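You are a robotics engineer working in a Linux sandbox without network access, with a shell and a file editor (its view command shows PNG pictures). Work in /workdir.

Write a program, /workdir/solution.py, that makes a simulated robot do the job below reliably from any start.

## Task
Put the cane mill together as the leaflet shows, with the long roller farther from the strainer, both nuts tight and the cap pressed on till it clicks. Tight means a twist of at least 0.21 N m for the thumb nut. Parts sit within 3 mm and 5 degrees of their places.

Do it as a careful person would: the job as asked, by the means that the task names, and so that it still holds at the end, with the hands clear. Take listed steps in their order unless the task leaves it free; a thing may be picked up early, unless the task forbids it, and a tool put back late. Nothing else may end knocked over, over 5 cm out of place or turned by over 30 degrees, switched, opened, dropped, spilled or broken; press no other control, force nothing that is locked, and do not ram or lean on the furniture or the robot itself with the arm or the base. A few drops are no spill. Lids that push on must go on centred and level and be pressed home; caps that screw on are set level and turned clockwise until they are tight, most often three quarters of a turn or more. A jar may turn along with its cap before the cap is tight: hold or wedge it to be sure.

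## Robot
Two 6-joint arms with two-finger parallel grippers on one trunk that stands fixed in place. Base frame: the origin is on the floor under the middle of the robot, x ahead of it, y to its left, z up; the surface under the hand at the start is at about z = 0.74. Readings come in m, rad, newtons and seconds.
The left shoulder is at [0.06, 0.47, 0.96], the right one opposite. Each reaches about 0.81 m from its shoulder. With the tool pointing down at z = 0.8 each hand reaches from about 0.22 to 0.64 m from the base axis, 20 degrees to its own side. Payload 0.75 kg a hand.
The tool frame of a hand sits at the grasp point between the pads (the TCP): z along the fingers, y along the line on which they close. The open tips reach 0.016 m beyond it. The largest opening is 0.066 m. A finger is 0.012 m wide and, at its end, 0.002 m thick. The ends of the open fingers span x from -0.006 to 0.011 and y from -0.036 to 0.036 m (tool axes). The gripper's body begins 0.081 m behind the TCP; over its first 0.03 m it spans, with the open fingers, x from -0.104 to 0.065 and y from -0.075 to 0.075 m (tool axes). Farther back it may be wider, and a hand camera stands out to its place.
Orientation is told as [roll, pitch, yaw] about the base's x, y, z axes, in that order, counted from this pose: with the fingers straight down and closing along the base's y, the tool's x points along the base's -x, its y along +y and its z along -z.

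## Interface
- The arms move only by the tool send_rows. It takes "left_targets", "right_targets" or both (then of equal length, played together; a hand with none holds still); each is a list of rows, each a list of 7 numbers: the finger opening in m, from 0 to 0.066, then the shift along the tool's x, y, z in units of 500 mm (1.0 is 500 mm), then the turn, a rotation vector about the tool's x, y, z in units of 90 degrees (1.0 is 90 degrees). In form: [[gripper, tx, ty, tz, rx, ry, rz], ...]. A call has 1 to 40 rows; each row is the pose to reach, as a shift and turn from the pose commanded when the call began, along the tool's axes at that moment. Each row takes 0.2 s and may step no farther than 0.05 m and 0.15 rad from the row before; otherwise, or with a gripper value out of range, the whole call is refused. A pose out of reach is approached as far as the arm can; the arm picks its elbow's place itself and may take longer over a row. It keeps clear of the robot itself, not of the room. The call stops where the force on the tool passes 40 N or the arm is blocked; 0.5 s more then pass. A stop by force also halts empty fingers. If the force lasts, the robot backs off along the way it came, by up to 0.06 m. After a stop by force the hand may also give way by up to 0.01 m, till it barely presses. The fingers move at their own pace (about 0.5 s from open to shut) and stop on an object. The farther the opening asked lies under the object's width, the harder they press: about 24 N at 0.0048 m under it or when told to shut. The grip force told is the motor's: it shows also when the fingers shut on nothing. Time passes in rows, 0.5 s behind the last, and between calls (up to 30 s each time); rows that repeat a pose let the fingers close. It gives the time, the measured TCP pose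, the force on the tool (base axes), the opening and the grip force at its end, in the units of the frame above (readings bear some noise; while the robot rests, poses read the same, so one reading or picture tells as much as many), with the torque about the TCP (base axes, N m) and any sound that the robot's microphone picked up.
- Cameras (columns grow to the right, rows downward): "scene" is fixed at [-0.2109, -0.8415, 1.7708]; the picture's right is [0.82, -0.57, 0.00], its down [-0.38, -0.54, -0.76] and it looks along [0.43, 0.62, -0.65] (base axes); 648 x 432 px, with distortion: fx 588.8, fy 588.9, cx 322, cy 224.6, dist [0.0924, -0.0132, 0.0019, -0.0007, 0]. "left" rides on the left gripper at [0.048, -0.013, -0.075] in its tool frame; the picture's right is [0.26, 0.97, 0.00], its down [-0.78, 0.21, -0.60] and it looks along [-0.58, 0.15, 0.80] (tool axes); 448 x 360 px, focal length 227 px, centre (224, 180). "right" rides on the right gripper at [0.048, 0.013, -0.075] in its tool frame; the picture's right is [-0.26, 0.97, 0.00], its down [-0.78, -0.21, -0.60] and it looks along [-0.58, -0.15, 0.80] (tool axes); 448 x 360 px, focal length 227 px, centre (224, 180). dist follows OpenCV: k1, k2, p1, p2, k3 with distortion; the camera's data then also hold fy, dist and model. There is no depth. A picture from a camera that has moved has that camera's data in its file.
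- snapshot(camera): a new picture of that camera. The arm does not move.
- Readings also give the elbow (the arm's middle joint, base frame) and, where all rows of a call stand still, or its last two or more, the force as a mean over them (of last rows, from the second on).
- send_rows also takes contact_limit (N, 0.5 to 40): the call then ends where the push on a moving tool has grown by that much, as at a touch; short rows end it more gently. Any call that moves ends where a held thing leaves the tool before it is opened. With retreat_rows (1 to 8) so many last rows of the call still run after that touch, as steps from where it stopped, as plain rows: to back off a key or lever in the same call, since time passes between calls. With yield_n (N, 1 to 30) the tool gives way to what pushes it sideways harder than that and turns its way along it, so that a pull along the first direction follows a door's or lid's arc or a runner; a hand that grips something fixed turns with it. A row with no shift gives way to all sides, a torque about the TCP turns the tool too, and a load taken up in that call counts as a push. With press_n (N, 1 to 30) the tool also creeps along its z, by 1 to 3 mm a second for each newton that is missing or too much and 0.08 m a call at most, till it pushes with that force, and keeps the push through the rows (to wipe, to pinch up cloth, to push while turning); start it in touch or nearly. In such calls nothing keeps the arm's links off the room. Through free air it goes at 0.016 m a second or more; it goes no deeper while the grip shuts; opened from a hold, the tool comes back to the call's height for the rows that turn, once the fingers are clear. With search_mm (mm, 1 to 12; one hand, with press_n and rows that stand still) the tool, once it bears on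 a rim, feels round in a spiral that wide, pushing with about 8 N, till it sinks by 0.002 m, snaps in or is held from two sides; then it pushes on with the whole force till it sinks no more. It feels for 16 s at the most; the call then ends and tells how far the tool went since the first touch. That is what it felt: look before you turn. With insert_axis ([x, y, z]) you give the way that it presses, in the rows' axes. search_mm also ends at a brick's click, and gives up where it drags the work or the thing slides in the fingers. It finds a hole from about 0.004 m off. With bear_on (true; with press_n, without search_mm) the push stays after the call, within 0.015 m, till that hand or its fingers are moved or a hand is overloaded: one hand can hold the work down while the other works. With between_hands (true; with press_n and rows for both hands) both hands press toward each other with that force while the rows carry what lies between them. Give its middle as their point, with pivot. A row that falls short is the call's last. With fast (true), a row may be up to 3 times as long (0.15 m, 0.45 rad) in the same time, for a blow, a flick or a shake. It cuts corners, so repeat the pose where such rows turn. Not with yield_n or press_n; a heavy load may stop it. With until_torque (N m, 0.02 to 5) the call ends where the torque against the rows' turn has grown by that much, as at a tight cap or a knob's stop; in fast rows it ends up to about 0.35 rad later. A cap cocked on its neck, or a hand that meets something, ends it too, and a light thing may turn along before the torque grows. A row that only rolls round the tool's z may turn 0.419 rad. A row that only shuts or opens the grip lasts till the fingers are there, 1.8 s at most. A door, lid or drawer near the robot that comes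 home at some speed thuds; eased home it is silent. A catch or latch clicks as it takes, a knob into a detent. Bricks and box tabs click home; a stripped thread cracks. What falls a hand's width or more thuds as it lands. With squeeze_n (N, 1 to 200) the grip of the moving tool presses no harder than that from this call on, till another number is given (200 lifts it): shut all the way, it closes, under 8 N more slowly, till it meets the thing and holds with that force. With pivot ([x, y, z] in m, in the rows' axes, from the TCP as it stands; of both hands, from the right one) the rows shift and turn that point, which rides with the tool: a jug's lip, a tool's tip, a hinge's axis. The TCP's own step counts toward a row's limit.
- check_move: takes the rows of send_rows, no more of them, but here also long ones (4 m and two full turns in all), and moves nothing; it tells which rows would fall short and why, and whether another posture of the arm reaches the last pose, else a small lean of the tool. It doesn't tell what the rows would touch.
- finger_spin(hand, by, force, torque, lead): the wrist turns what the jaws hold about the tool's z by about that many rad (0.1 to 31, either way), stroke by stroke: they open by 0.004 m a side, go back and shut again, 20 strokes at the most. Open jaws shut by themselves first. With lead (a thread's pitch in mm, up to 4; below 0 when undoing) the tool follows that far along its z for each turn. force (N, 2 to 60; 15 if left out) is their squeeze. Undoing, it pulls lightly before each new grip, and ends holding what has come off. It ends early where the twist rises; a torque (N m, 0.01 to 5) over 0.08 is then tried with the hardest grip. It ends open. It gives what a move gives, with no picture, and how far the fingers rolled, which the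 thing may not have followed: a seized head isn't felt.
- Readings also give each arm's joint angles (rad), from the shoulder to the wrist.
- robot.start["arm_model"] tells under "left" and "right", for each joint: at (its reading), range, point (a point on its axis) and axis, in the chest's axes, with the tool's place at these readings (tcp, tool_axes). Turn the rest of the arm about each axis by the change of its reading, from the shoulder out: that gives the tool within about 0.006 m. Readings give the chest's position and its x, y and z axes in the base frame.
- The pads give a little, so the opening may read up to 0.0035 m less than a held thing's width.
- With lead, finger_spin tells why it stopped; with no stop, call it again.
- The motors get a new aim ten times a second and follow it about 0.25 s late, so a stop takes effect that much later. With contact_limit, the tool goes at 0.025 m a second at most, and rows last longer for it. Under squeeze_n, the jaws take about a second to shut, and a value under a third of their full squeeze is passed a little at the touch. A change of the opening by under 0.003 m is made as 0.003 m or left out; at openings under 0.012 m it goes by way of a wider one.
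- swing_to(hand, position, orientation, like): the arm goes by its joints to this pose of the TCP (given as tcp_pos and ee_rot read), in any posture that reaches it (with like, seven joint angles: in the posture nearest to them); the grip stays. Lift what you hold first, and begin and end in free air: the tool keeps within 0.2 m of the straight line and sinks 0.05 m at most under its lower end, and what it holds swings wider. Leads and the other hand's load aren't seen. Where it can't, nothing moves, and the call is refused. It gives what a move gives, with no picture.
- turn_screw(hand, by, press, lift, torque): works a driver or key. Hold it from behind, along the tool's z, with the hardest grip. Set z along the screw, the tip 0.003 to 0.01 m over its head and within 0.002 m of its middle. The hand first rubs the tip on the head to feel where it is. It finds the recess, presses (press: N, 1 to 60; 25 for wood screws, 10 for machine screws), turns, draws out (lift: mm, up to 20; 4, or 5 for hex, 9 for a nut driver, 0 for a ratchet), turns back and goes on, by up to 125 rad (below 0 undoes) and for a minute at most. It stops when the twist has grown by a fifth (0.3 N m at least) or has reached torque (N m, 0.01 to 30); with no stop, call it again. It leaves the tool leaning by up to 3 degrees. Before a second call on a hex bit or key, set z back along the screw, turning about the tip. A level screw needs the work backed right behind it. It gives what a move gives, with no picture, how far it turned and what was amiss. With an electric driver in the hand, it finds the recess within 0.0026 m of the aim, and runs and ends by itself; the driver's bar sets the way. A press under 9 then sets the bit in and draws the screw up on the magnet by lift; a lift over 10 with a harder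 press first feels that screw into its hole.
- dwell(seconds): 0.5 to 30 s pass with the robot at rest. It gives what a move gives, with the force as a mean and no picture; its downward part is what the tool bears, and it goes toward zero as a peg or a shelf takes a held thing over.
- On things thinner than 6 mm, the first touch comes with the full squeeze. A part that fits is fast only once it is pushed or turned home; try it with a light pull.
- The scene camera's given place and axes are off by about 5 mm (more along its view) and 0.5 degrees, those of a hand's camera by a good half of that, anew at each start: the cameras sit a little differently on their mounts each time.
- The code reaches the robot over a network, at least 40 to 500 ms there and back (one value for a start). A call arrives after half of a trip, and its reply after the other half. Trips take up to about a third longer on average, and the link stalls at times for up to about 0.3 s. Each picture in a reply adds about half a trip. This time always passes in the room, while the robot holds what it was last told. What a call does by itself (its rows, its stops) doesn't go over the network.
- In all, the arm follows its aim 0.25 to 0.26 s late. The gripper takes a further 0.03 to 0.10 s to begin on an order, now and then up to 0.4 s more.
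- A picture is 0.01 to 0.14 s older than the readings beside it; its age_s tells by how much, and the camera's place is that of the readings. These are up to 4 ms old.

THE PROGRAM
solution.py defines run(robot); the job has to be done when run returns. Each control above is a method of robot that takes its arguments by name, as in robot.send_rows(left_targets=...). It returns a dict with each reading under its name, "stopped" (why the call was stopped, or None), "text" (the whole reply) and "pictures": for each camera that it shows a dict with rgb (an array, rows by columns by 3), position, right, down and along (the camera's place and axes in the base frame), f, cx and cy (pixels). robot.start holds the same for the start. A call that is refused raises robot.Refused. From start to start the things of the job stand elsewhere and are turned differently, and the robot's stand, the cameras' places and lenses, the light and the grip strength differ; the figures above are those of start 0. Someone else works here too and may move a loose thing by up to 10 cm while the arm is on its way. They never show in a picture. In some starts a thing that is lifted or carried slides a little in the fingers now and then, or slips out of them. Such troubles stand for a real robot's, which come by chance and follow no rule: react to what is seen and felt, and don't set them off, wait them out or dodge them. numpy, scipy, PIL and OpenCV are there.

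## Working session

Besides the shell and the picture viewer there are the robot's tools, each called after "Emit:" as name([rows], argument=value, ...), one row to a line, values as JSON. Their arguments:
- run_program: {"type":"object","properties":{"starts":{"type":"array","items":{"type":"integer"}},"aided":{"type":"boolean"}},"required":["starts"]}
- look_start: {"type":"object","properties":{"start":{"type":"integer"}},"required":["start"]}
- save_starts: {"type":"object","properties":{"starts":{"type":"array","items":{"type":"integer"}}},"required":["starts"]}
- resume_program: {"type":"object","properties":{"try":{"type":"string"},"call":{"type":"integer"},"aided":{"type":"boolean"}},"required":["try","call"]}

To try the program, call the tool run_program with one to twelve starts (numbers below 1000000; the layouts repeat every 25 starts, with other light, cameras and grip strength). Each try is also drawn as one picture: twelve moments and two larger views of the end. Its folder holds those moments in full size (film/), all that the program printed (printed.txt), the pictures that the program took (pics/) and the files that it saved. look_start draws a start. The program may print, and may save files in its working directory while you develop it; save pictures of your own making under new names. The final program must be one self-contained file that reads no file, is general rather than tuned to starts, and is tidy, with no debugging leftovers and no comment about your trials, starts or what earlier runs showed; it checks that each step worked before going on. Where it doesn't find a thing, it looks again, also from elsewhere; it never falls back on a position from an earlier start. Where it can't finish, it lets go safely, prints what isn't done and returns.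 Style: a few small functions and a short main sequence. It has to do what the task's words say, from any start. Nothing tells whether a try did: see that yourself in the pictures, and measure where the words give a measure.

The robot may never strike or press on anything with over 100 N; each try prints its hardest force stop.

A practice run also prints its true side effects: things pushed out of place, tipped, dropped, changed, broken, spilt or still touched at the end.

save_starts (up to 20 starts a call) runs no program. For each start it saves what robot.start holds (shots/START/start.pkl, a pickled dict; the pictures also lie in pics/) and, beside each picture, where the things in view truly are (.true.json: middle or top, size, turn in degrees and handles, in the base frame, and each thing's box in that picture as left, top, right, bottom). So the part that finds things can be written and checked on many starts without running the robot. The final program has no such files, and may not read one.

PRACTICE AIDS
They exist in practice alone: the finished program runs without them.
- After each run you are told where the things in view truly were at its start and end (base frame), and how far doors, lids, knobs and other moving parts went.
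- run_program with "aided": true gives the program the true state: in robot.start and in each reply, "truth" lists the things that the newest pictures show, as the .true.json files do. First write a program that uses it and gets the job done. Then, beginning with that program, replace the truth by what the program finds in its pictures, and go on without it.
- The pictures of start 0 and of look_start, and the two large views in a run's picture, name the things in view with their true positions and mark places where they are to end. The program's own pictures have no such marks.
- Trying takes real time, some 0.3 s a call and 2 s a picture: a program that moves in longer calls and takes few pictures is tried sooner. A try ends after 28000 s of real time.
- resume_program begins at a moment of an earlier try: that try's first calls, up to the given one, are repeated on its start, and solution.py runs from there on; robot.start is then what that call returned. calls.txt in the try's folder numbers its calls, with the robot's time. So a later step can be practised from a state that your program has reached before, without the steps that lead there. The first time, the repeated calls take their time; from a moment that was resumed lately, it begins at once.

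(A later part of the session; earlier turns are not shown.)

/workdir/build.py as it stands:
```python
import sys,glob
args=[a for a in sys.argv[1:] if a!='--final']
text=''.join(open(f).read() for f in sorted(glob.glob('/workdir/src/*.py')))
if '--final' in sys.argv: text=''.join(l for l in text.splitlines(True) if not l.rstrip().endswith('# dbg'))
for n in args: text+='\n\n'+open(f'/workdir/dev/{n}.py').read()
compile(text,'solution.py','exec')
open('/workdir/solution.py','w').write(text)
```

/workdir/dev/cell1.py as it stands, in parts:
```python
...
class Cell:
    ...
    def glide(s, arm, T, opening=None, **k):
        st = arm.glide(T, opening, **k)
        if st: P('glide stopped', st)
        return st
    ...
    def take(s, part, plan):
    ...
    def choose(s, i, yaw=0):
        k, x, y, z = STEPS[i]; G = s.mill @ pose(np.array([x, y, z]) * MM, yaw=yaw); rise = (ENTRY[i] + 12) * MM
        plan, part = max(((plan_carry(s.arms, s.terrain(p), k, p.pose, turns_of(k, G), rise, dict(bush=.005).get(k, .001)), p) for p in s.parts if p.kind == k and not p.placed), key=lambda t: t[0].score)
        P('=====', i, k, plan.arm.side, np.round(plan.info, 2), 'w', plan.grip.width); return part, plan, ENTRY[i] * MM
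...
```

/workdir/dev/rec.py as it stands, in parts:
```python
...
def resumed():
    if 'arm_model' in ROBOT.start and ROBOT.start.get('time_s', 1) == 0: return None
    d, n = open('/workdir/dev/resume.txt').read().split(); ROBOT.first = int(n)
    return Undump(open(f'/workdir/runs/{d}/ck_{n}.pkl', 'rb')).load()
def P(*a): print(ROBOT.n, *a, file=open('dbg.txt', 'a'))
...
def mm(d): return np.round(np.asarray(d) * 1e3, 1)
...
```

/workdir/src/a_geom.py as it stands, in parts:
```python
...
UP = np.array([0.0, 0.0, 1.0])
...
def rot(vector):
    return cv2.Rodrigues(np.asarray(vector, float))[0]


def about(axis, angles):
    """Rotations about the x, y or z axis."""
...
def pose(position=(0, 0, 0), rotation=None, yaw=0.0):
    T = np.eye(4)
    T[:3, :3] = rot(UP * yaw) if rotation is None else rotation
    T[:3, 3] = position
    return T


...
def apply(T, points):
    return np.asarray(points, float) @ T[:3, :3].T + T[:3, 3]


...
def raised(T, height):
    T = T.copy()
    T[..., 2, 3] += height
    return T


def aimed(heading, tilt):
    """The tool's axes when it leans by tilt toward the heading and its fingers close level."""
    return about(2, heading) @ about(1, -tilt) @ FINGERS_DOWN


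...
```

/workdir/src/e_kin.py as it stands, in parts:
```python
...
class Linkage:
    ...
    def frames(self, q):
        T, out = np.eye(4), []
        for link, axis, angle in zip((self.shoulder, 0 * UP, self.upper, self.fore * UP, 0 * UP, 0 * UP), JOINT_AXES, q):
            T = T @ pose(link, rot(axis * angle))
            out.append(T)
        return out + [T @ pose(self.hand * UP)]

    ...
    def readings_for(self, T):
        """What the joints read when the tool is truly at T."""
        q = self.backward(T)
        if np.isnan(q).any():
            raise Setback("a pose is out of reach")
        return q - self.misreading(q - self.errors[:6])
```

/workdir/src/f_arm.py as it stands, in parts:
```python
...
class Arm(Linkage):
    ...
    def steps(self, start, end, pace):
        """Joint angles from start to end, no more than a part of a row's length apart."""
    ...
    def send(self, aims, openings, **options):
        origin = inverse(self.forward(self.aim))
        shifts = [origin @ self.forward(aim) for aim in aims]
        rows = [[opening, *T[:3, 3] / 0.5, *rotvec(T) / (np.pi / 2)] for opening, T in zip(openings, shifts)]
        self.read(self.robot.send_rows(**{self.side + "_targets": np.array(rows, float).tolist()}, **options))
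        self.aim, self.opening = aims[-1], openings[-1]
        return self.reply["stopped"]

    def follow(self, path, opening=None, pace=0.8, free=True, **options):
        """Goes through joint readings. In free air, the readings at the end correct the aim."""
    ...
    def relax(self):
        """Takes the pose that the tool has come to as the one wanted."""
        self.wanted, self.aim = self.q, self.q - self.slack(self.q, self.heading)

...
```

```bash
cd /workdir
cat > dev/x11.py <<'E'
def experiment(robot):
    st = resumed(); c = st['c']; part, plan, entry = c.choose(3); c.take(part, plan); arm = plan.arm
    arm.glide(raised(arm.tool, .14)); az = .4; A = about(2, az)
    def at(r, z, tilt, swing=0):
        T = pose(arm.shoulder * [1, 1, 0] + A @ [r, 0, z], aimed(az, tilt)); w = apply(T, [0, 0, -arm.hand])
        return pose(w, rot(UP * swing)) @ pose(-w) @ T
    def X(q): return mm((np.array(arm.frames(q))[[2, 4, 6], :3, 3] - arm.shoulder) @ A[:, 0]).round().tolist()
    for r, z, tilt in ((.64, .88, 1.2), (.68, .88, 1.2), (.72, .88, 1.2), (.75, .88, 1.2), (.62, .85, .7), (.66, .85, .7), (.70, 1.05, 1.2)):
        if arm.follow([arm.readings_for(at(.4, 1.08, .7))], pace=.4): P('stopped'); return
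        if arm.follow([arm.readings_for(at(r, z + .05, tilt)), arm.readings_for(at(r, z, tilt))], pace=.5): P('stopped out'); return
        q0 = arm.q; a0 = arm.aim; base = arm.readings_for(at(r, z, tilt)); log = []; freed = False
        for sw in (0, .4, .7, 1.0, 1.25, 1.5, 1.75, 2.0):
            path = []
            for x in np.linspace(log[-1][0] if log else 0, sw, 6):
                a = a0.copy(); a[3:] += (arm.readings_for(at(r, z, tilt, x)) - base)[3:]; a[1] -= .085; path += arm.steps(path[-1] if path else arm.aim, a, .6)
            stp = arm.send(path + path[-1:] * 3, [0.] * (len(path) + 3)); d = float(q0[1] - arm.q[1]); log.append((sw, round(d, 3), X(arm.q)[2]))
            if stp: P(stp)
            if d > .02 or stp: break
        P('r', r, z, tilt, 'x', X(q0), log); arm.heading[1] = -1; arm.relax()
        q = arm.q.copy(); q[1] -= .3; q[2] += .25
        if d < .02:
            q = arm.q.copy(); q[2] += .2; arm.follow([q], pace=.3); q[1] -= .3; q[2] += .25
        if arm.follow([q], pace=.25): P('no way back'); return
E
python build.py rec world cell1 x11
```

```text
(no output)
```

Emit:
resume_program(try="017_start0", call=117, aided=true)

```text
start 0: the program ran to its end; ended at 456 s after 61 calls; force stops 0; side effects: cm drive on the floor; picture: runs/020_start0/film.png
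truly, at the start (base frame, m): bronze bush middle [0.279, 0.368, 0.75], turned 166.0 degrees; bronze bush middle [0.26, 0.181, 0.75], turned 149.0 degrees; bronze bush middle [0.309, 0.099, 0.75], turned -133.0 degrees; bronze bush middle [0.314, -0.17, 0.75], turned 37.0 degrees; juice strainer middle [0.602, 0.102, 0.76], turned 83.0 degrees; feed guide middle [0.264, -0.047, 0.78], turned -53.0 degrees; long roller middle [0.364, 0.448, 0.818], turned 58.0 degrees; mill gear middle [0.473, -0.22, 0.751], turned 153.0 degrees; short roller middle [0.476, 0.466, 0.804], turned -76.0 degrees; mill gear middle [0.312, -0.312, 0.751], turned -151.0 degrees; mill bridge middle [0.447, 0.295, 0.745], turned -90.0 degrees; mill crank middle [0.483, -0.418, 0.769], turned -38.0 degrees; thumb nut middle [0.35, 0.249, 0.748], turned -100.0 degrees; thumb nut middle [0.598, -0.006, 0.748], turned -81.0 degrees; shaft cap middle [0.482, -0.304, 0.748], turned 124.0 degrees; cane mill base middle [0.452, 0.0, 0.82], turned -90.0 degrees
truly, at the end (base frame, m): bronze bush middle [0.47, 0.026, 0.797], turned 90.0 degrees; bronze bush middle [0.47, -0.027, 0.797], turned 15.0 degrees; bronze bush middle [0.309, 0.099, 0.75], turned -133.0 degrees; bronze bush middle [0.314, -0.17, 0.75], turned 37.0 degrees; feed guide middle [0.264, -0.047, 0.78], turned -53.0 degrees; long roller middle [0.745, 0.709, 0.024], turned 102.0 degrees; mill gear middle [0.473, -0.22, 0.751], turned 153.0 degrees; short roller middle [0.476, 0.466, 0.804], turned -76.0 degrees; mill gear middle [0.312, -0.312, 0.751], turned -151.0 degrees; mill bridge middle [0.447, 0.295, 0.745], turned -90.0 degrees; mill crank middle [0.483, -0.418, 0.769], turned -38.0 degrees; thumb nut middle [0.35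, 0.249, 0.748], turned -100.0 degrees; thumb nut middle [0.598, -0.006, 0.748], turned -81.0 degrees; shaft cap middle [0.482, -0.304, 0.748], turned 124.0 degrees
calls 178 real s 182 cpu 1
```

```bash
cd /workdir && cut -c1-260 runs/020_start0/dbg.txt | grep -v "None$" | tail -n +6
```

```text
132 r 0.64 0.88 1.2 x [209.0, 453.0, 641.0] [(0, 0.003, 642.0), (0.4, 0.006, 633.0), (0.7, 0.008, 610.0), (1.0, 0.035, 573.0)]
142 r 0.68 0.88 1.2 x [242.0, 494.0, 680.0] [(0, 0.0, 680.0), (0.4, 0.004, 670.0), (0.7, 0.006, 646.0), (1.0, 0.009, 606.0), (1.25, 0.011, 566.0), (1.5, 0.012, 523.0), (1.75, 0.044, 480.0)]
153 r 0.72 0.88 1.2 x [257.0, 533.0, 720.0] [(0, 0.0, 721.0), (0.4, 0.003, 714.0), (0.7, 0.005, 690.0), (1.0, 0.006, 651.0), (1.25, 0.008, 612.0), (1.5, 0.01, 568.0), (1.75, 0.012, 522.0), (2.0, 0.015, 479.0)]
165 stopped in row 8 (left hand): the held thing left the tool; the commanded pose is now the measured one
165 r 0.75 0.88 1.2 x [289.0, 567.0, 753.0] [(0, 0.0, 753.0), (0.4, -0.012, 712.0), (0.7, -0.009, 672.0), (1.0, -0.008, 622.0), (1.25, -0.008, 579.0), (1.5, -0.006, 537.0), (1.75, 0.063, 508.0)]
169 r 0.62 0.85 0.7 x [235.0, 492.0, 616.0] [(0, 0.045, 620.0)]
173 r 0.66 0.85 0.7 x [258.0, 531.0, 655.0] [(0, 0.04, 660.0)]
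177 r 0.7 1.05 1.2 x [219.0, 514.0, 698.0] [(0, 0.042, 694.0)]
```

```bash
cd /workdir && wc -l src/*.py dev/*.py
```

```text
    89 src/a_geom.py
    94 src/b_shape.py
    54 src/c_parts.py
   132 src/d_fit.py
    98 src/e_kin.py
    89 src/e_room.py
   155 src/f_arm.py
    90 src/g_plan.py
    46 src/h_calib.py
    18 dev/an1.py
    15 dev/an2.py
    29 dev/an3.py
    10 dev/an4.py
    21 dev/ba.py
    48 dev/cal.py
     1 dev/cal0.py
    13 dev/cal2.py
    35 dev/cal3.py
    28 dev/cbase.py
    17 dev/cbase2.py
   132 dev/cell0.py
   161 dev/cell1.py
    27 dev/cfing.py
    21 dev/cfing2.py
    18 dev/cgrip.py
    23 dev/cgrip2.py
     7 dev/close.py
    46 dev/cparts.py
    16 dev/cparts2.py
    20 dev/fine.py
    22 dev/fine2.py
    14 dev/fm.py
    13 dev/fm2.py
   127 dev/gba.py
    16 dev/layouts.py
    16 dev/lean1.py
    18 dev/mont.py
    22 dev/play.py
    43 dev/rec.py
     4 dev/src.py
    17 dev/stiff.py
     6 dev/tpl.py
    19 dev/tplan.py
    12 dev/vw.py
    17 dev/world.py
    16 dev/x10.py
    23 dev/x11.py
    18 dev/x2.py
    36 dev/x3.py
    36 dev/x4.py
    35 dev/x5.py
    14 dev/x6.py
    20 dev/x7.py
    15 dev/x8.py
     4 dev/x9.py
    83 dev/xlib.py
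  2219 total
```

```bash
cd /workdir && cat src/a_geom.py src/b_shape.py src/c_parts.py
```

```text
import functools

import cv2
import numpy as np
from scipy.spatial.transform import Rotation


class Setback(Exception):
    """A step did not go as meant."""


# ---------------------------------------------------------------- poses
# Poses are 4 x 4 matrices; lengths are in metres unless a name or a comment says mm.

MM = 1e-3
TABLE_Z = 0.74
UP = np.array([0.0, 0.0, 1.0])
FINGERS_DOWN = np.diag([-1.0, 1.0, -1.0])


def rot(vector):
    return cv2.Rodrigues(np.asarray(vector, float))[0]


def about(axis, angles):
    """Rotations about the x, y or z axis."""
    R = np.tile(np.eye(3), np.shape(angles) + (1, 1))
    i, j = (axis + 1) % 3, (axis + 2) % 3
    R[..., i, i] = R[..., j, j] = np.cos(angles)
    R[..., j, i], R[..., i, j] = np.sin(angles), -np.sin(angles)
    return R


def rotvec(matrix):
    return Rotation.from_matrix(matrix[:3, :3]).as_rotvec()


def pose(position=(0, 0, 0), rotation=None, yaw=0.0):
    T = np.eye(4)
    T[:3, :3] = rot(UP * yaw) if rotation is None else rotation
    T[:3, 3] = position
    return T


def inverse(T):
    return pose(-T[:3, :3].T @ T[:3, 3], T[:3, :3].T)


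def apply(T, points):
    return np.asarray(points, float) @ T[:3, :3].T + T[:3, 3]


def moved(T, shift=(0, 0, 0), turn=(0, 0, 0)):
    """T shifted, and turned about its own origin, along the world's axes."""
    return pose(T[:3, 3] + shift, rot(turn) @ T[:3, :3])


def difference(A, B):
    """The shift and turn that bring pose B to pose A."""
    return np.r_[A[:3, 3] - B[:3, 3], rotvec(A[:3, :3] @ B[:3, :3].T)]


def raised(T, height):
    T = T.copy()
    T[..., 2, 3] += height
    return T


def aimed(heading, tilt):
    """The tool's axes when it leans by tilt toward the heading and its fingers close level."""
    return about(2, heading) @ about(1, -tilt) @ FINGERS_DOWN


def unit(v):
    return v / np.maximum(np.linalg.norm(v, axis=-1, keepdims=True), 1e-12)


def wrap(angle, period=2 * np.pi):
    return (angle + period / 2) % period - period / 2


def yaw_of(T):
    return np.arctan2(T[1, 0] - T[0, 1], T[0, 0] + T[1, 1])


def tilt_of(T):
    return np.arccos(np.clip(T[2, 2], -1, 1))


# ---------------------------------------------------------------- shapes

class Shape:
    """Edges, each with the normals of the two faces that meet there, and convex solids."""
    PLANES = 14

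    def __init__(self, edges=None, solids=None):
        self.edges = np.zeros((0, 4, 3)) if edges is None else edges
        self.solids = np.zeros((0, self.PLANES, 4)) if solids is None else solids

    def __add__(self, other):
        return Shape(np.r_[self.edges, other.edges], np.r_[self.solids, other.solids])

    def at(self, T):
        edges = self.edges @ T[:3, :3].T
        edges[:, :2] += T[:3, 3]
        return Shape(edges, self.solids @ inverse(T))

    def shifted(self, x=0, y=0, z=0):
        return self.at(pose(np.array([x, y, z]) * MM))

    def blind(self):
        """The same solids without edges: they hide things but are not looked for."""
        return Shape(solids=self.solids)


def polygon(n, phase=0.0):
    angles = phase + 2 * np.pi * np.arange(n) / n
    return np.c_[np.cos(angles), np.sin(angles)]


def rectangle(x0, x1, y0, y1):
    return np.array([[x0, y0], [x1, y0], [x1, y1], [x0, y1]], float)


def faces(outline, levels):
    rings = np.array([np.c_[outline * scale, np.full(len(outline), z)] for scale, z in levels]) * MM
    along = np.roll(rings, -1, 1) - rings
    return rings, unit(np.cross(along[:-1] + along[1:], rings[1:] - rings[:-1]))


def loft(outline, levels, solid=True):
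    """An outline (mm) drawn at each (scale, height), from the bottom up."""
    rings, sides = faces(outline, levels)
    lid = np.tile(UP, (1, len(outline), 1))
    normals = np.r_[-lid, sides, lid]
    around = np.stack([rings, np.roll(rings, -1, 1), normals[:-1], normals[1:]], 2)
    upward = np.stack([rings[:-1], rings[1:], np.roll(sides, 1, 1), sides], 2)
    shape = Shape(np.r_[around.reshape(-1, 4, 3), upward.reshape(-1, 4, 3)])
    if solid:
        rings, sides = faces(outline[::max(1, len(outline) // 12)], levels)
        for low, high, side in zip(rings[:-1], rings[1:], sides):
            if high[0, 2] > low[0, 2]:
                planes = np.r_[np.c_[side, -np.sum(side * low, 1)], [[0, 0, -1, low[0, 2]], [0, 0, 1, -high[0, 2]]]]
                shape += Shape(solids=np.resize(planes, (1, Shape.PLANES, 4)))
    return shape


def turned(*levels):
    """A body of revolution from (radius, height) pairs."""
    return loft(polygon(36), levels)


def block(x0, x1, y0, y1, z0, z1):
    return loft(rectangle(x0, x1, y0, y1), [(1, z0), (1, z1)])


def mouth(outline, z):
    """The rim of a hole in a face that looks up."""
    ring = np.c_[outline, np.full(len(outline), z)] * MM
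    up = np.tile(UP, (len(ring), 1))
    return Shape(np.stack([ring, np.roll(ring, -1, 0), up, -up], 1))


def bore(radius, z):
    return mouth(polygon(24) * radius, z)


def hidden(solids, eye, points, margin=0.0007):
    """Whether a solid stands between the eye and each point."""
    covered = np.zeros(len(points), bool)
    rays = (points - eye).astype(np.float32)
    end = 1 - margin / np.linalg.norm(rays, axis=1)
    for planes in solids.astype(np.float32):
        gap = (planes[:, :3] @ eye.astype(np.float32) + planes[:, 3] + 0.0002)[:, None]
        rate = planes[:, :3] @ rays.T
        with np.errstate(divide="ignore", invalid="ignore"):
            t = -gap / rate
        enter = np.where(rate < 0, t, 0).max(0)
        leave = np.minimum(np.where(rate >= 0, t, 1).min(0), end)
        covered |= enter < leave
    return covered


# ---------------------------------------------------------------- the mill and its parts (mm)

def square(half):
    return rectangle(-half, half, -half, half)


def star(n, radii, phases):
    angles = (np.arange(n)[:, None] + phases) * 2 * np.pi / n
    return np.c_[(radii * np.cos(angles)).ravel(), (radii * np.sin(angles)).ravel()]


def pair(shape, y):
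    return shape.shifted(y=y) + shape.shifted(y=-y)


def toward_robot(shape, y, z):
    return shape.at(pose([0, y * MM, z * MM], rot([0, -np.pi / 2, 0])))


def roller_shape(square_end):
    return (turned((5.9, 0), (5.9, 17.1), (23.7, 17.1), (23.7, 77.3), (22.6, 82.2),
                   (7.8, 82.2), (7.8, 106.7))
            + loft(square(5.1), [(1, 106.7), (1, square_end)]))


SEAT_Y, POST_Y, DECK = 27, 92.1, 43.4
TRAY = rectangle(-74.5, 57.8, -115.2, 115.2)
BASE = (loft(TRAY, [(1, 4.6), (1, 38.4)]) + loft(TRAY, [(1, 38.4), (1, DECK)]).blind()
        + loft(TRAY, [(1, 38.4), (1, 48.7)], solid=False)
        + (block(-74.5, -72.5, -115.2, 115.2, DECK, 48.7) + block(55.8, 57.8, -115.2, 115.2, DECK, 48.7)
           + pair(block(-74.5, 57.8, -1, 1, DECK, 48.7), 114.2)).blind()
        + bore(16.9, DECK).shifted(-46.2, -71.9) + toward_robot(turned((4.7, --74.5), (4.7, 96.2)), -71.9, 29.6)
        + pair(turned((19, DECK), (19, 57.7)) + bore(13.4, 57.7), SEAT_Y)
        + pair(turned((2.8, DECK), (2.8, 56.5), (1.4, 58.5)).shifted(-51), 27)
        + pair(turned((8.9, DECK), (8.9, 135.8), (3.8, 135.8), (3.8, 159.8), (2.8, 160.8)), POST_Y))
SHAPES = {
    "bush": (turned((10, 0), (11.7, 2), (11.7, 10.7), (15.7, 10.7), (15.7, 17.8), (15.4, 18.5), (15, 19))
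             + bore(8.8, 19)),
    "strainer": (turned((13.8, 0), (16.7, 11.8), (20.5, 11.8), (20.5, 14.3)) + bore(14.7, 14.3)
                 + turned((6, 25.9), (6, 38.6), (5, 39.6))),
    "long roller": roller_shape(144.7) + turned((2.5, 144.7), (2.5, 155.2)),
    "short roller": roller_shape(127.3),
    "guide": (block(-13, 17.1, -36.9, 36.9, 0, 5.2) + block(13.4, 17.1, -25.8, 25.8, 5.2, 79.5)
              + pair(bore(3.6, 5.2), 27) + toward_robot(turned((16.8, -13.4), (20.2, 3)), 0, 54.3)),
    "bridge": block(-23.9, 23.9, -109.7, 109.7, 0, 10.6) + pair(bore(11.7, 10.6), 26.9) + pair(bore(4.6, 10.6), 91.9),
    "nut": (loft(star(10, [14.4, 15.2], [0, 0.5]), [(1, 5.2), (1, 15)], solid=False)
            + turned((14.4, 0), (14.4, 15)).blind() + bore(4.1, 15)),
    "gear": (loft(star(12, [21.5, 30.3, 30.3, 21.5], [-0.32, -0.094, 0.094, 0.32]), [(1, 0), (1, 9)], solid=False)
             + turned((22, 0), (22, 9)).blind() + turned((13.1, 9), (13.1, 20.7)) + mouth(square(5.8), 20.7)),
    "crank": (turned((13.2, 0), (13.2, 15.7)) + mouth(square(5.6), 15.7) + block(12, 113, -8.3, 8.3, 0, 7.4)
              + turned((6.6, 7.4), (10.6, 10.1), (10.6, 50.2), (6.9, 57.3)).shifted(106.9)),
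    "cap": turned((12.2, 0), (12.2, 14), (10.4, 15.2)),
}
```

```bash
cd /workdir && cat src/d_fit.py src/e_kin.py src/e_room.py
```

```text
# ---------------------------------------------------------------- fitting shapes to pictures

class View:
    """A picture, the pose of its camera and what is known to block its sight."""

    def __init__(self, picture, camera, mask=None):
        self.rgb, self.camera = picture["rgb"], camera
        self.focal = np.array([picture["f"], picture.get("fy", picture["f"])])
        self.centre = np.array([picture["cx"], picture["cy"]]) - 0.5
        if "dist" in picture:
            K = np.array([[self.focal[0], 0, self.centre[0]], [0, self.focal[1], self.centre[1]], [0, 0, 1]])
            self.rgb = cv2.undistort(self.rgb, K, np.asarray(picture["dist"], float))
        self.mask = np.zeros(self.rgb.shape[:2], bool) if mask is None else mask
        smooth = cv2.GaussianBlur(self.rgb.astype(np.float32), (0, 0), 0.7)
        colour = smooth @ np.array([[0.33, 0.8, 0.4], [0.34, -0.8, 0.4], [0.33, 0, -0.8]], np.float32)
        gain = 1 / (25 + 0.5 * cv2.GaussianBlur(colour[..., 0], (0, 0), 6))[..., None]
        self.slopes = [cv2.Sobel(colour, -1, dx, 1 - dx, scale=1 / 8) * gain for dx in (1, 0)]

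    @property
    def eye(self):
        return self.camera[:3, 3]

    def project(self, points):
        local = (points - self.eye) @ self.camera[:3, :3]
        depth = np.maximum(local[..., 2:], 1e-3)
        return local[..., :2] / depth * self.focal + self.centre

    def cast(self, pixels, height):
        """Where the rays through these pixels meet a level plane."""
        flat = (np.asarray(pixels, float) - self.centre) / self.focal
        rays = np.concatenate([flat, np.ones_like(flat[..., :1])], -1) @ self.camera[:3, :3].T
        return self.eye + rays * ((height - self.eye[2]) / np.minimum(rays[..., 2:], -1e-3))

    def shows(self, pixels, border=2):
        size = np.array(self.mask.shape[::-1])
        index = np.clip(np.rint(pixels), 0, size - 1).astype(int)
        return np.all((pixels >= border) & (pixels < size - 1 - border), -1) & ~self.mask[index[..., 1], index[..., 0]]

    def contrast(self, pixels, normals):
        """The strength of an edge across the normals, at rows of pixels."""
        pixels = pixels.astype(np.float32)
        dx, dy = (cv2.remap(s, pixels[..., 0], pixels[..., 1], cv2.INTER_LINEAR) for s in self.slopes)
        across = np.linalg.norm(dx * normals[:, None, :1] + dy * normals[:, None, 1:], axis=-1)
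        along = np.linalg.norm(dy * normals[:, None, :1] - dx * normals[:, None, 1:], axis=-1)
        return np.maximum(across - 0.6 * along, 0)


def outline(shape, view, others=None, spacing=3.0):
    """Points on the edges that the camera can see, their normals in the picture and their edges' numbers."""
    a, b, first, second = shape.edges.transpose(1, 0, 2)
    sight = view.eye - (a + b) / 2
    front = [np.sum(n * sight, 1) > 0 for n in (first, second)]
    sharp = np.sum(first * second, 1) < 0.75
    ahead = np.maximum((a - view.eye) @ view.camera[:3, 2], (b - view.eye) @ view.camera[:3, 2]) > 0.03
    drawn = np.flatnonzero(ahead & ((front[0] != front[1]) | (sharp & front[0])))
    lengths = np.minimum(np.linalg.norm(view.project(b[drawn]) - view.project(a[drawn]), axis=1), 600)
    ends = np.cumsum(lengths)
    marks = np.arange(spacing / 2, ends[-1] if len(ends) else 0, spacing)
    which = np.searchsorted(ends, marks)
    edge = drawn[which]
    points = b[edge] + (a[edge] - b[edge]) * ((ends[which] - marks) / lengths[which])[:, None]
    keep = view.shows(view.project(points)) & ((points - view.eye) @ view.camera[:3, 2] > 0.03)
    points, edge = points[keep], edge[keep]
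    keep = ~hidden(shape.solids if others is None else np.r_[shape.solids, others.solids], view.eye, points)
    points, edge = points[keep], edge[keep]
    step = unit(view.project(points + 1e-4 * unit(b[edge] - a[edge])) - view.project(points))
    return points, step[:, ::-1] * [1, -1], edge


def edge_peaks(view, pixels, normals, reach):
    """The places and strengths of the edges along each normal."""
    steps = np.arange(-reach - 1, reach + 1.1, 0.5)
    rows = pixels[:, None] + normals[:, None] * steps[:, None]
    strength = view.contrast(rows, normals)
    left, mid, right = strength[:, :-2], strength[:, 1:-1], strength[:, 2:]
    peak = (mid > left) & (mid >= right) & (mid > 0.012) & view.shows(rows[:, 1:-1], 1)
    places = steps[1:-1] + 0.25 * (left - right) / np.minimum(left - 2 * mid + right, -1e-9)
    return np.where(peak, places, 0), np.where(peak, mid / (mid + 0.04), 0)


def best_shift(view, pixels, normals, reach):
    """The shift in the picture that lays an outline best on its edges."""
    pick = slice(None, None, max(1, len(pixels) // 160))
    steps = np.arange(-reach, reach + 0.1, 1.5)
    shifts = np.stack(np.meshgrid(steps, steps), -1).reshape(-1, 2)
    strength = view.contrast(pixels[pick, None] + shifts, normals[pick])
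    score = np.mean(strength / (strength + 0.05), 0)
    return shifts[np.argmax(score * (1 - 0.1 * np.sum(shifts ** 2, 1) / reach ** 2))]


def pixel_jacobian(view, points, origin):
    """How the points' pixels move with a shift and a turn about the origin."""
    local = (points - view.eye) @ view.camera[:3, :3]
    axes = view.camera[:3, :3].T
    shift = (axes[:2] - (local[:, :2] / local[:, 2:])[..., None] * axes[2]) * (view.focal / local[:, 2:])[..., None]
    return np.concatenate([shift, np.cross((points - origin)[:, None], shift)], -1)


def fit(shape, guess, views, doubt, others=None, search=0, reaches=(5, 3, 2)):
    """The pose near the guess at which a shape's edges lie on those in the views.

    doubt holds the guess's standard errors (shift, turn), or their covariance. Also gives the
    share of the outline that was found and the number of outline points in sight.
    """
    doubt = np.asarray(doubt, float)
    prior = np.linalg.inv(doubt if doubt.ndim == 2 else np.diag(doubt ** 2))
    T, found, count = guess, 0.0, 0
    for reach in reaches:
        rows = []
        for view in views:
            points, normals, _ = outline(shape.at(T), view, others)
            if len(points) >= 8:
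                pixels = view.project(points)
                shift = best_shift(view, pixels, normals, search) if search else np.zeros(2)
                places, weights = edge_peaks(view, pixels + shift, normals, reach)
                J = np.einsum("ni,nij->nj", normals, pixel_jacobian(view, points, T[:3, 3]))
                rows.append((J, places + (normals @ shift)[:, None], weights, normals @ shift))
        if not rows:
            return T, 0.0, 0
        J, places, weights, expected = (np.concatenate(column) for column in zip(*rows))
        index, offset = np.arange(len(J)), difference(guess, T)
        for width in np.geomspace(0.7 * reach, max(0.2 * reach, 0.7), 6):
            likely = weights * np.exp(-0.5 * ((places - expected[:, None]) / width) ** 2)
            best = likely.argmax(1)
            weighted = J.T * likely[index, best] * 0.5
            step = np.linalg.solve(weighted @ J + prior, weighted @ places[index, best] + prior @ offset)
            expected = J @ step
        T, search = moved(T, step[:3], step[3:]), 0
        found, count = np.mean(np.max(weights * (np.abs(places - expected[:, None]) < 1.0), 1)), len(J)
    return T, found, count


# ---------------------------------------------------------------- an arm's geometry

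JOINTS = [0, 1, 3, 4, 5, 6]
JOINT_AXES = np.array([UP, [0, 1, 0], [0, 1, 0], UP, [0, 1, 0], UP])


def camera_pose(picture):
    axes = np.array([picture["right"], picture["down"], picture["along"]]).T
    return pose(picture["position"], Rotation.from_matrix(axes).as_matrix())


def tool_pose(reply, side):
    return pose(reply[side + "_tcp_pos"], Rotation.from_euler("xyz", reply[side + "_ee_rot"]).as_matrix() @ FINGERS_DOWN)


class Linkage:
    """An arm's links, with the errors of its joint readings and of its camera's mount.

    Angles are counted from the arm standing straight up, the same way round for both arms.
    """

    def __init__(self, start, side):
        model = start["arm_model"][side]
        self.side = side
        axes, points = unit(np.array(model["axis"])[JOINTS]), np.array(model["point"])[JOINTS]
        T, upright, directions = np.eye(4), [], []
        for axis, point, angle in zip(axes, points, np.array(model["at"])[JOINTS]):
            upright.append(apply(T, point))
            directions.append(T[:3, :3] @ axis)
            T = T @ pose(point, rot(-angle * axis)) @ pose(-point)
        self.signs = np.sign(np.sum(directions * JOINT_AXES, 1))
        self.limits = np.sort(np.array(model["range"])[JOINTS] * self.signs[:, None], 1)
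        self.shoulder = upright[1] + start["chest position"]
        self.upper = (upright[2] - upright[1]) * [1, 0, 1]
        self.fore = upright[4][2] - upright[2][2]
        self.hand = apply(T, model["tcp"])[2] - upright[4][2]
        self.given_mount = inverse(tool_pose(start, side)) @ camera_pose(start["pictures"][side])
        self.mount = self.given_mount
        self.errors = np.zeros(10)

    def angles(self, reply):
        return self.sharpened(np.array(reply[self.side + "_joint angles"])[JOINTS] * self.signs, tool_pose(reply, self.side))

    def sharpened(self, q, told):
        """The joint readings as a told tool pose implies them; it bears less noise than they do."""
        implied = self.backward(told)
        return implied if np.abs(implied - q).max() < 0.05 else q

    def frames(self, q):
        T, out = np.eye(4), []
        for link, axis, angle in zip((self.shoulder, 0 * UP, self.upper, self.fore * UP, 0 * UP, 0 * UP), JOINT_AXES, q):
            T = T @ pose(link, rot(axis * angle))
            out.append(T)
        return out + [T @ pose(self.hand * UP)]

    def forward(self, q):
        return self.frames(q)[-1]

    def backward(self, T):
        """The angles, elbow up and wrist bent down, for one tool pose or many; NaN out of reach."""
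        x, y, z = np.moveaxis(T[..., :3, 3] - self.hand * T[..., :3, 2] - self.shoulder, -1, 0)
        span, upper = np.sqrt(x * x + y * y + z * z), np.linalg.norm(self.upper)
        cosine = (span ** 2 - upper ** 2 - self.fore ** 2) / (2 * upper * self.fore)
        bend, offset = np.arccos(np.where(abs(cosine) < 1, cosine, np.nan)), np.arctan2(self.upper[0], self.upper[2])
        waist = np.arctan2(y, x)
        lift = np.arccos(z / span) - np.arctan2(self.fore * np.sin(bend), upper + self.fore * np.cos(bend))
        R = np.swapaxes(about(2, waist) @ about(1, lift + bend), -1, -2) @ T[..., :3, :3]
        return np.stack([waist, lift - offset, bend + offset, np.arctan2(R[..., 1, 2], R[..., 0, 2]),
                         np.arccos(np.clip(R[..., 2, 2], -1, 1)), np.arctan2(R[..., 2, 1], -R[..., 2, 0])], -1)

    def ease(self, q):
        """How far a posture is from the joints' ends and from a straight elbow or wrist: 1 is far, 0 is there."""
        ends = np.minimum(q - self.limits[:, 0], self.limits[:, 1] - q).min(-1)
        return np.nan_to_num(np.minimum.reduce([(ends - 0.1) / 0.2, (q[..., 2] - 0.36) / 0.5, (q[..., 4] - 0.12) / 0.35]), nan=-1)

    def jacobian(self, q, point=(0, 0, 0)):
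        """The shift of a point that rides with the tool, and the tool's turn, for a turn of each joint."""
        frames = np.array(self.frames(q))
        axes = np.einsum("nij,nj->ni", frames[:6, :3, :3], JOINT_AXES)
        return np.c_[np.cross(axes, apply(frames[-1], point) - frames[:6, :3, 3]), axes].T

    def loads(self, q):
        """The lever (m) of the hand's weight about each joint."""
        return -self.jacobian(q, (0, 0, -0.1))[2]

    def misreading(self, q, errors=None):
        errors = self.errors if errors is None else errors
        return errors[:6] + np.r_[0, errors[6:], 0] * self.loads(q)

    def true_pose(self, q, errors=None):
        return self.forward(q + self.misreading(q, errors))

    def readings_for(self, T):
        """What the joints read when the tool is truly at T."""
        q = self.backward(T)
        if np.isnan(q).any():
            raise Setback("a pose is out of reach")
        return q - self.misreading(q - self.errors[:6])


# ---------------------------------------------------------------- the gripper and the room around it (mm)

FINGER = np.array([[16, -1.2, 8.8, 0, 1.4], [0, -7.5, 12.2, 1, 8.5], [-20, -15, 16.5, 3, 18],
                   [-32, -20, 20, 4.5, 23], [-44, -25, 29, 6, 28], [-70, -22, 22, 6, 28]])


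def box_points(low, high, spacing, radius):
    axes = [np.linspace(a, b, int(np.ceil((b - a) / spacing)) + 1) for a, b in zip(low, high)]
    points = np.stack(np.meshgrid(*axes), -1).reshape(-1, 3)
    points = points[np.any((points == low) | (points == high), 1)]
    return np.c_[points, np.full(len(points), radius)]


def finger_balls(z, spacing, radius):
    _, x0, x1, y0, y1 = (np.interp(-z, -FINGER[:, 0], column) for column in FINGER.T)
    balls = box_points([x0, y0, z], [x1, y1, z], spacing, radius)
    return balls[(balls[:, 0] == x0) | (balls[:, 0] == x1) | (balls[:, 1] == y0) | (balls[:, 1] == y1)]


FINGER_BALLS = np.concatenate([finger_balls(z, 6, 0) for z in (11, 5, -1, -8)]
                              + [finger_balls(z, 10, 1.5) for z in (-16, -24, -32, -40, -48, -58)]) * MM
BODY_BALLS = np.concatenate([
    box_points([-15, -70, -94], [17, 70, -76], 14, 9), box_points([-98, -13, -120], [-30, 13, -95], 14, 13),
    box_points([30, -3, -80], [40, 3, -78], 10, 6), box_points([49, -14, -82], [57, 14, -77], 9, 11),
    [[0, 0, z, 38] for z in range(-110, -211, -20)]]) * MM


def gripper_balls(opening):
    """Balls (x, y, z, radius) that cover the gripper but for the very tips."""
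    finger = FINGER_BALLS + [0, opening / 2, 0, 0]
    return np.r_[finger, finger * [1, -1, 1, 1], BODY_BALLS]


def finger_mask(view, opening):
    mask = np.zeros(view.mask.shape, np.uint8)
    corners = FINGER[:, [[1, 3, 0], [1, 4, 0], [2, 3, 0], [2, 4, 0]]] * MM + [0, opening / 2, 0]
    for side in (1, -1):
        pixels = np.rint(view.project(corners * [1, side, 1])).astype(np.int32)
        for low, high in zip(pixels, pixels[1:]):
            cv2.fillConvexPoly(mask, cv2.convexHull(np.r_[low, high]), 1)
    return cv2.dilate(mask, np.ones((5, 5), np.uint8)) > 0


def edge_points(shape, count=1):
    a, b = shape.edges[:, :1], shape.edges[:, 1:2]
    return (a + (b - a) * (np.arange(count) / count)[:, None]).reshape(-1, 3)


class Terrain:
    """The heights of what stands on the table. A way that is free at its foot is free all the way up."""
    CELL, CORNER, SIZE = 0.0015, np.array([0.0, -0.8]), np.array([660, 1066])
    RINGS = np.array([0, 1, 2, 3, 4, 6, 8, 11, 15, 20, 26, 33, 42])

    def __init__(self, shapes):
        heights = np.full(self.SIZE, TABLE_Z, np.float32)
        for shape in shapes:
            self.stamp(heights, shape)
        layers = []
        for ring in range(self.RINGS[-1] + 1):
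            if ring in self.RINGS:
                layers.append(heights)
            heights = cv2.dilate(heights, cv2.getStructuringElement(cv2.MORPH_RECT if ring % 2 else cv2.MORPH_CROSS, (3, 3)))
        self.layers = np.stack(layers, -1)

    def cells(self, points):
        return np.clip(np.rint((points[..., :2] - self.CORNER) / self.CELL), 0, self.SIZE - 1).astype(int)

    def stamp(self, heights, shape):
        points = edge_points(shape, 6)
        cells = self.cells(points)
        np.maximum.at(heights, tuple(cells.T), points[:, 2])
        (i0, j0), (i1, j1) = cells.min(0), cells.max(0) + 1
        grid = np.stack(np.mgrid[i0:i1, j0:j1], -1) * self.CELL + self.CORNER
        for planes in shape.solids:
            slope = np.where(abs(planes[:, 2]) < 1e-6, 1e-6, planes[:, 2])
            levels = (self.CELL / 2 - grid @ planes[:, :2].T - planes[:, 3]) / slope
            top, bottom = levels[..., slope > 0].min(-1), levels[..., slope < 0].max(-1)
            heights[i0:i1, j0:j1] = np.maximum(heights[i0:i1, j0:j1], np.where(top > bottom, top - self.CELL / 2, 0))

    def clearance(self, tools, balls):
        """The least gap (m) between the terrain and the balls, for each tool pose."""
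        points = np.einsum("nij,bj->nbi", tools[:, :3, :3], balls[:, :3], optimize=True) + tools[:, None, :3, 3]
        cells = self.cells(points)
        above = points[..., 2:].astype(np.float32) - self.layers[cells[..., 0], cells[..., 1]]
        beside = (np.r_[0, self.RINGS[:-1] + 0.5] * self.CELL).astype(np.float32)
        gaps = np.sqrt((np.maximum(above, 0) ** 2 + beside ** 2).min(-1)) + np.minimum(above[..., 0], 0)
        return (gaps - balls[:, 3]).min(-1)
```

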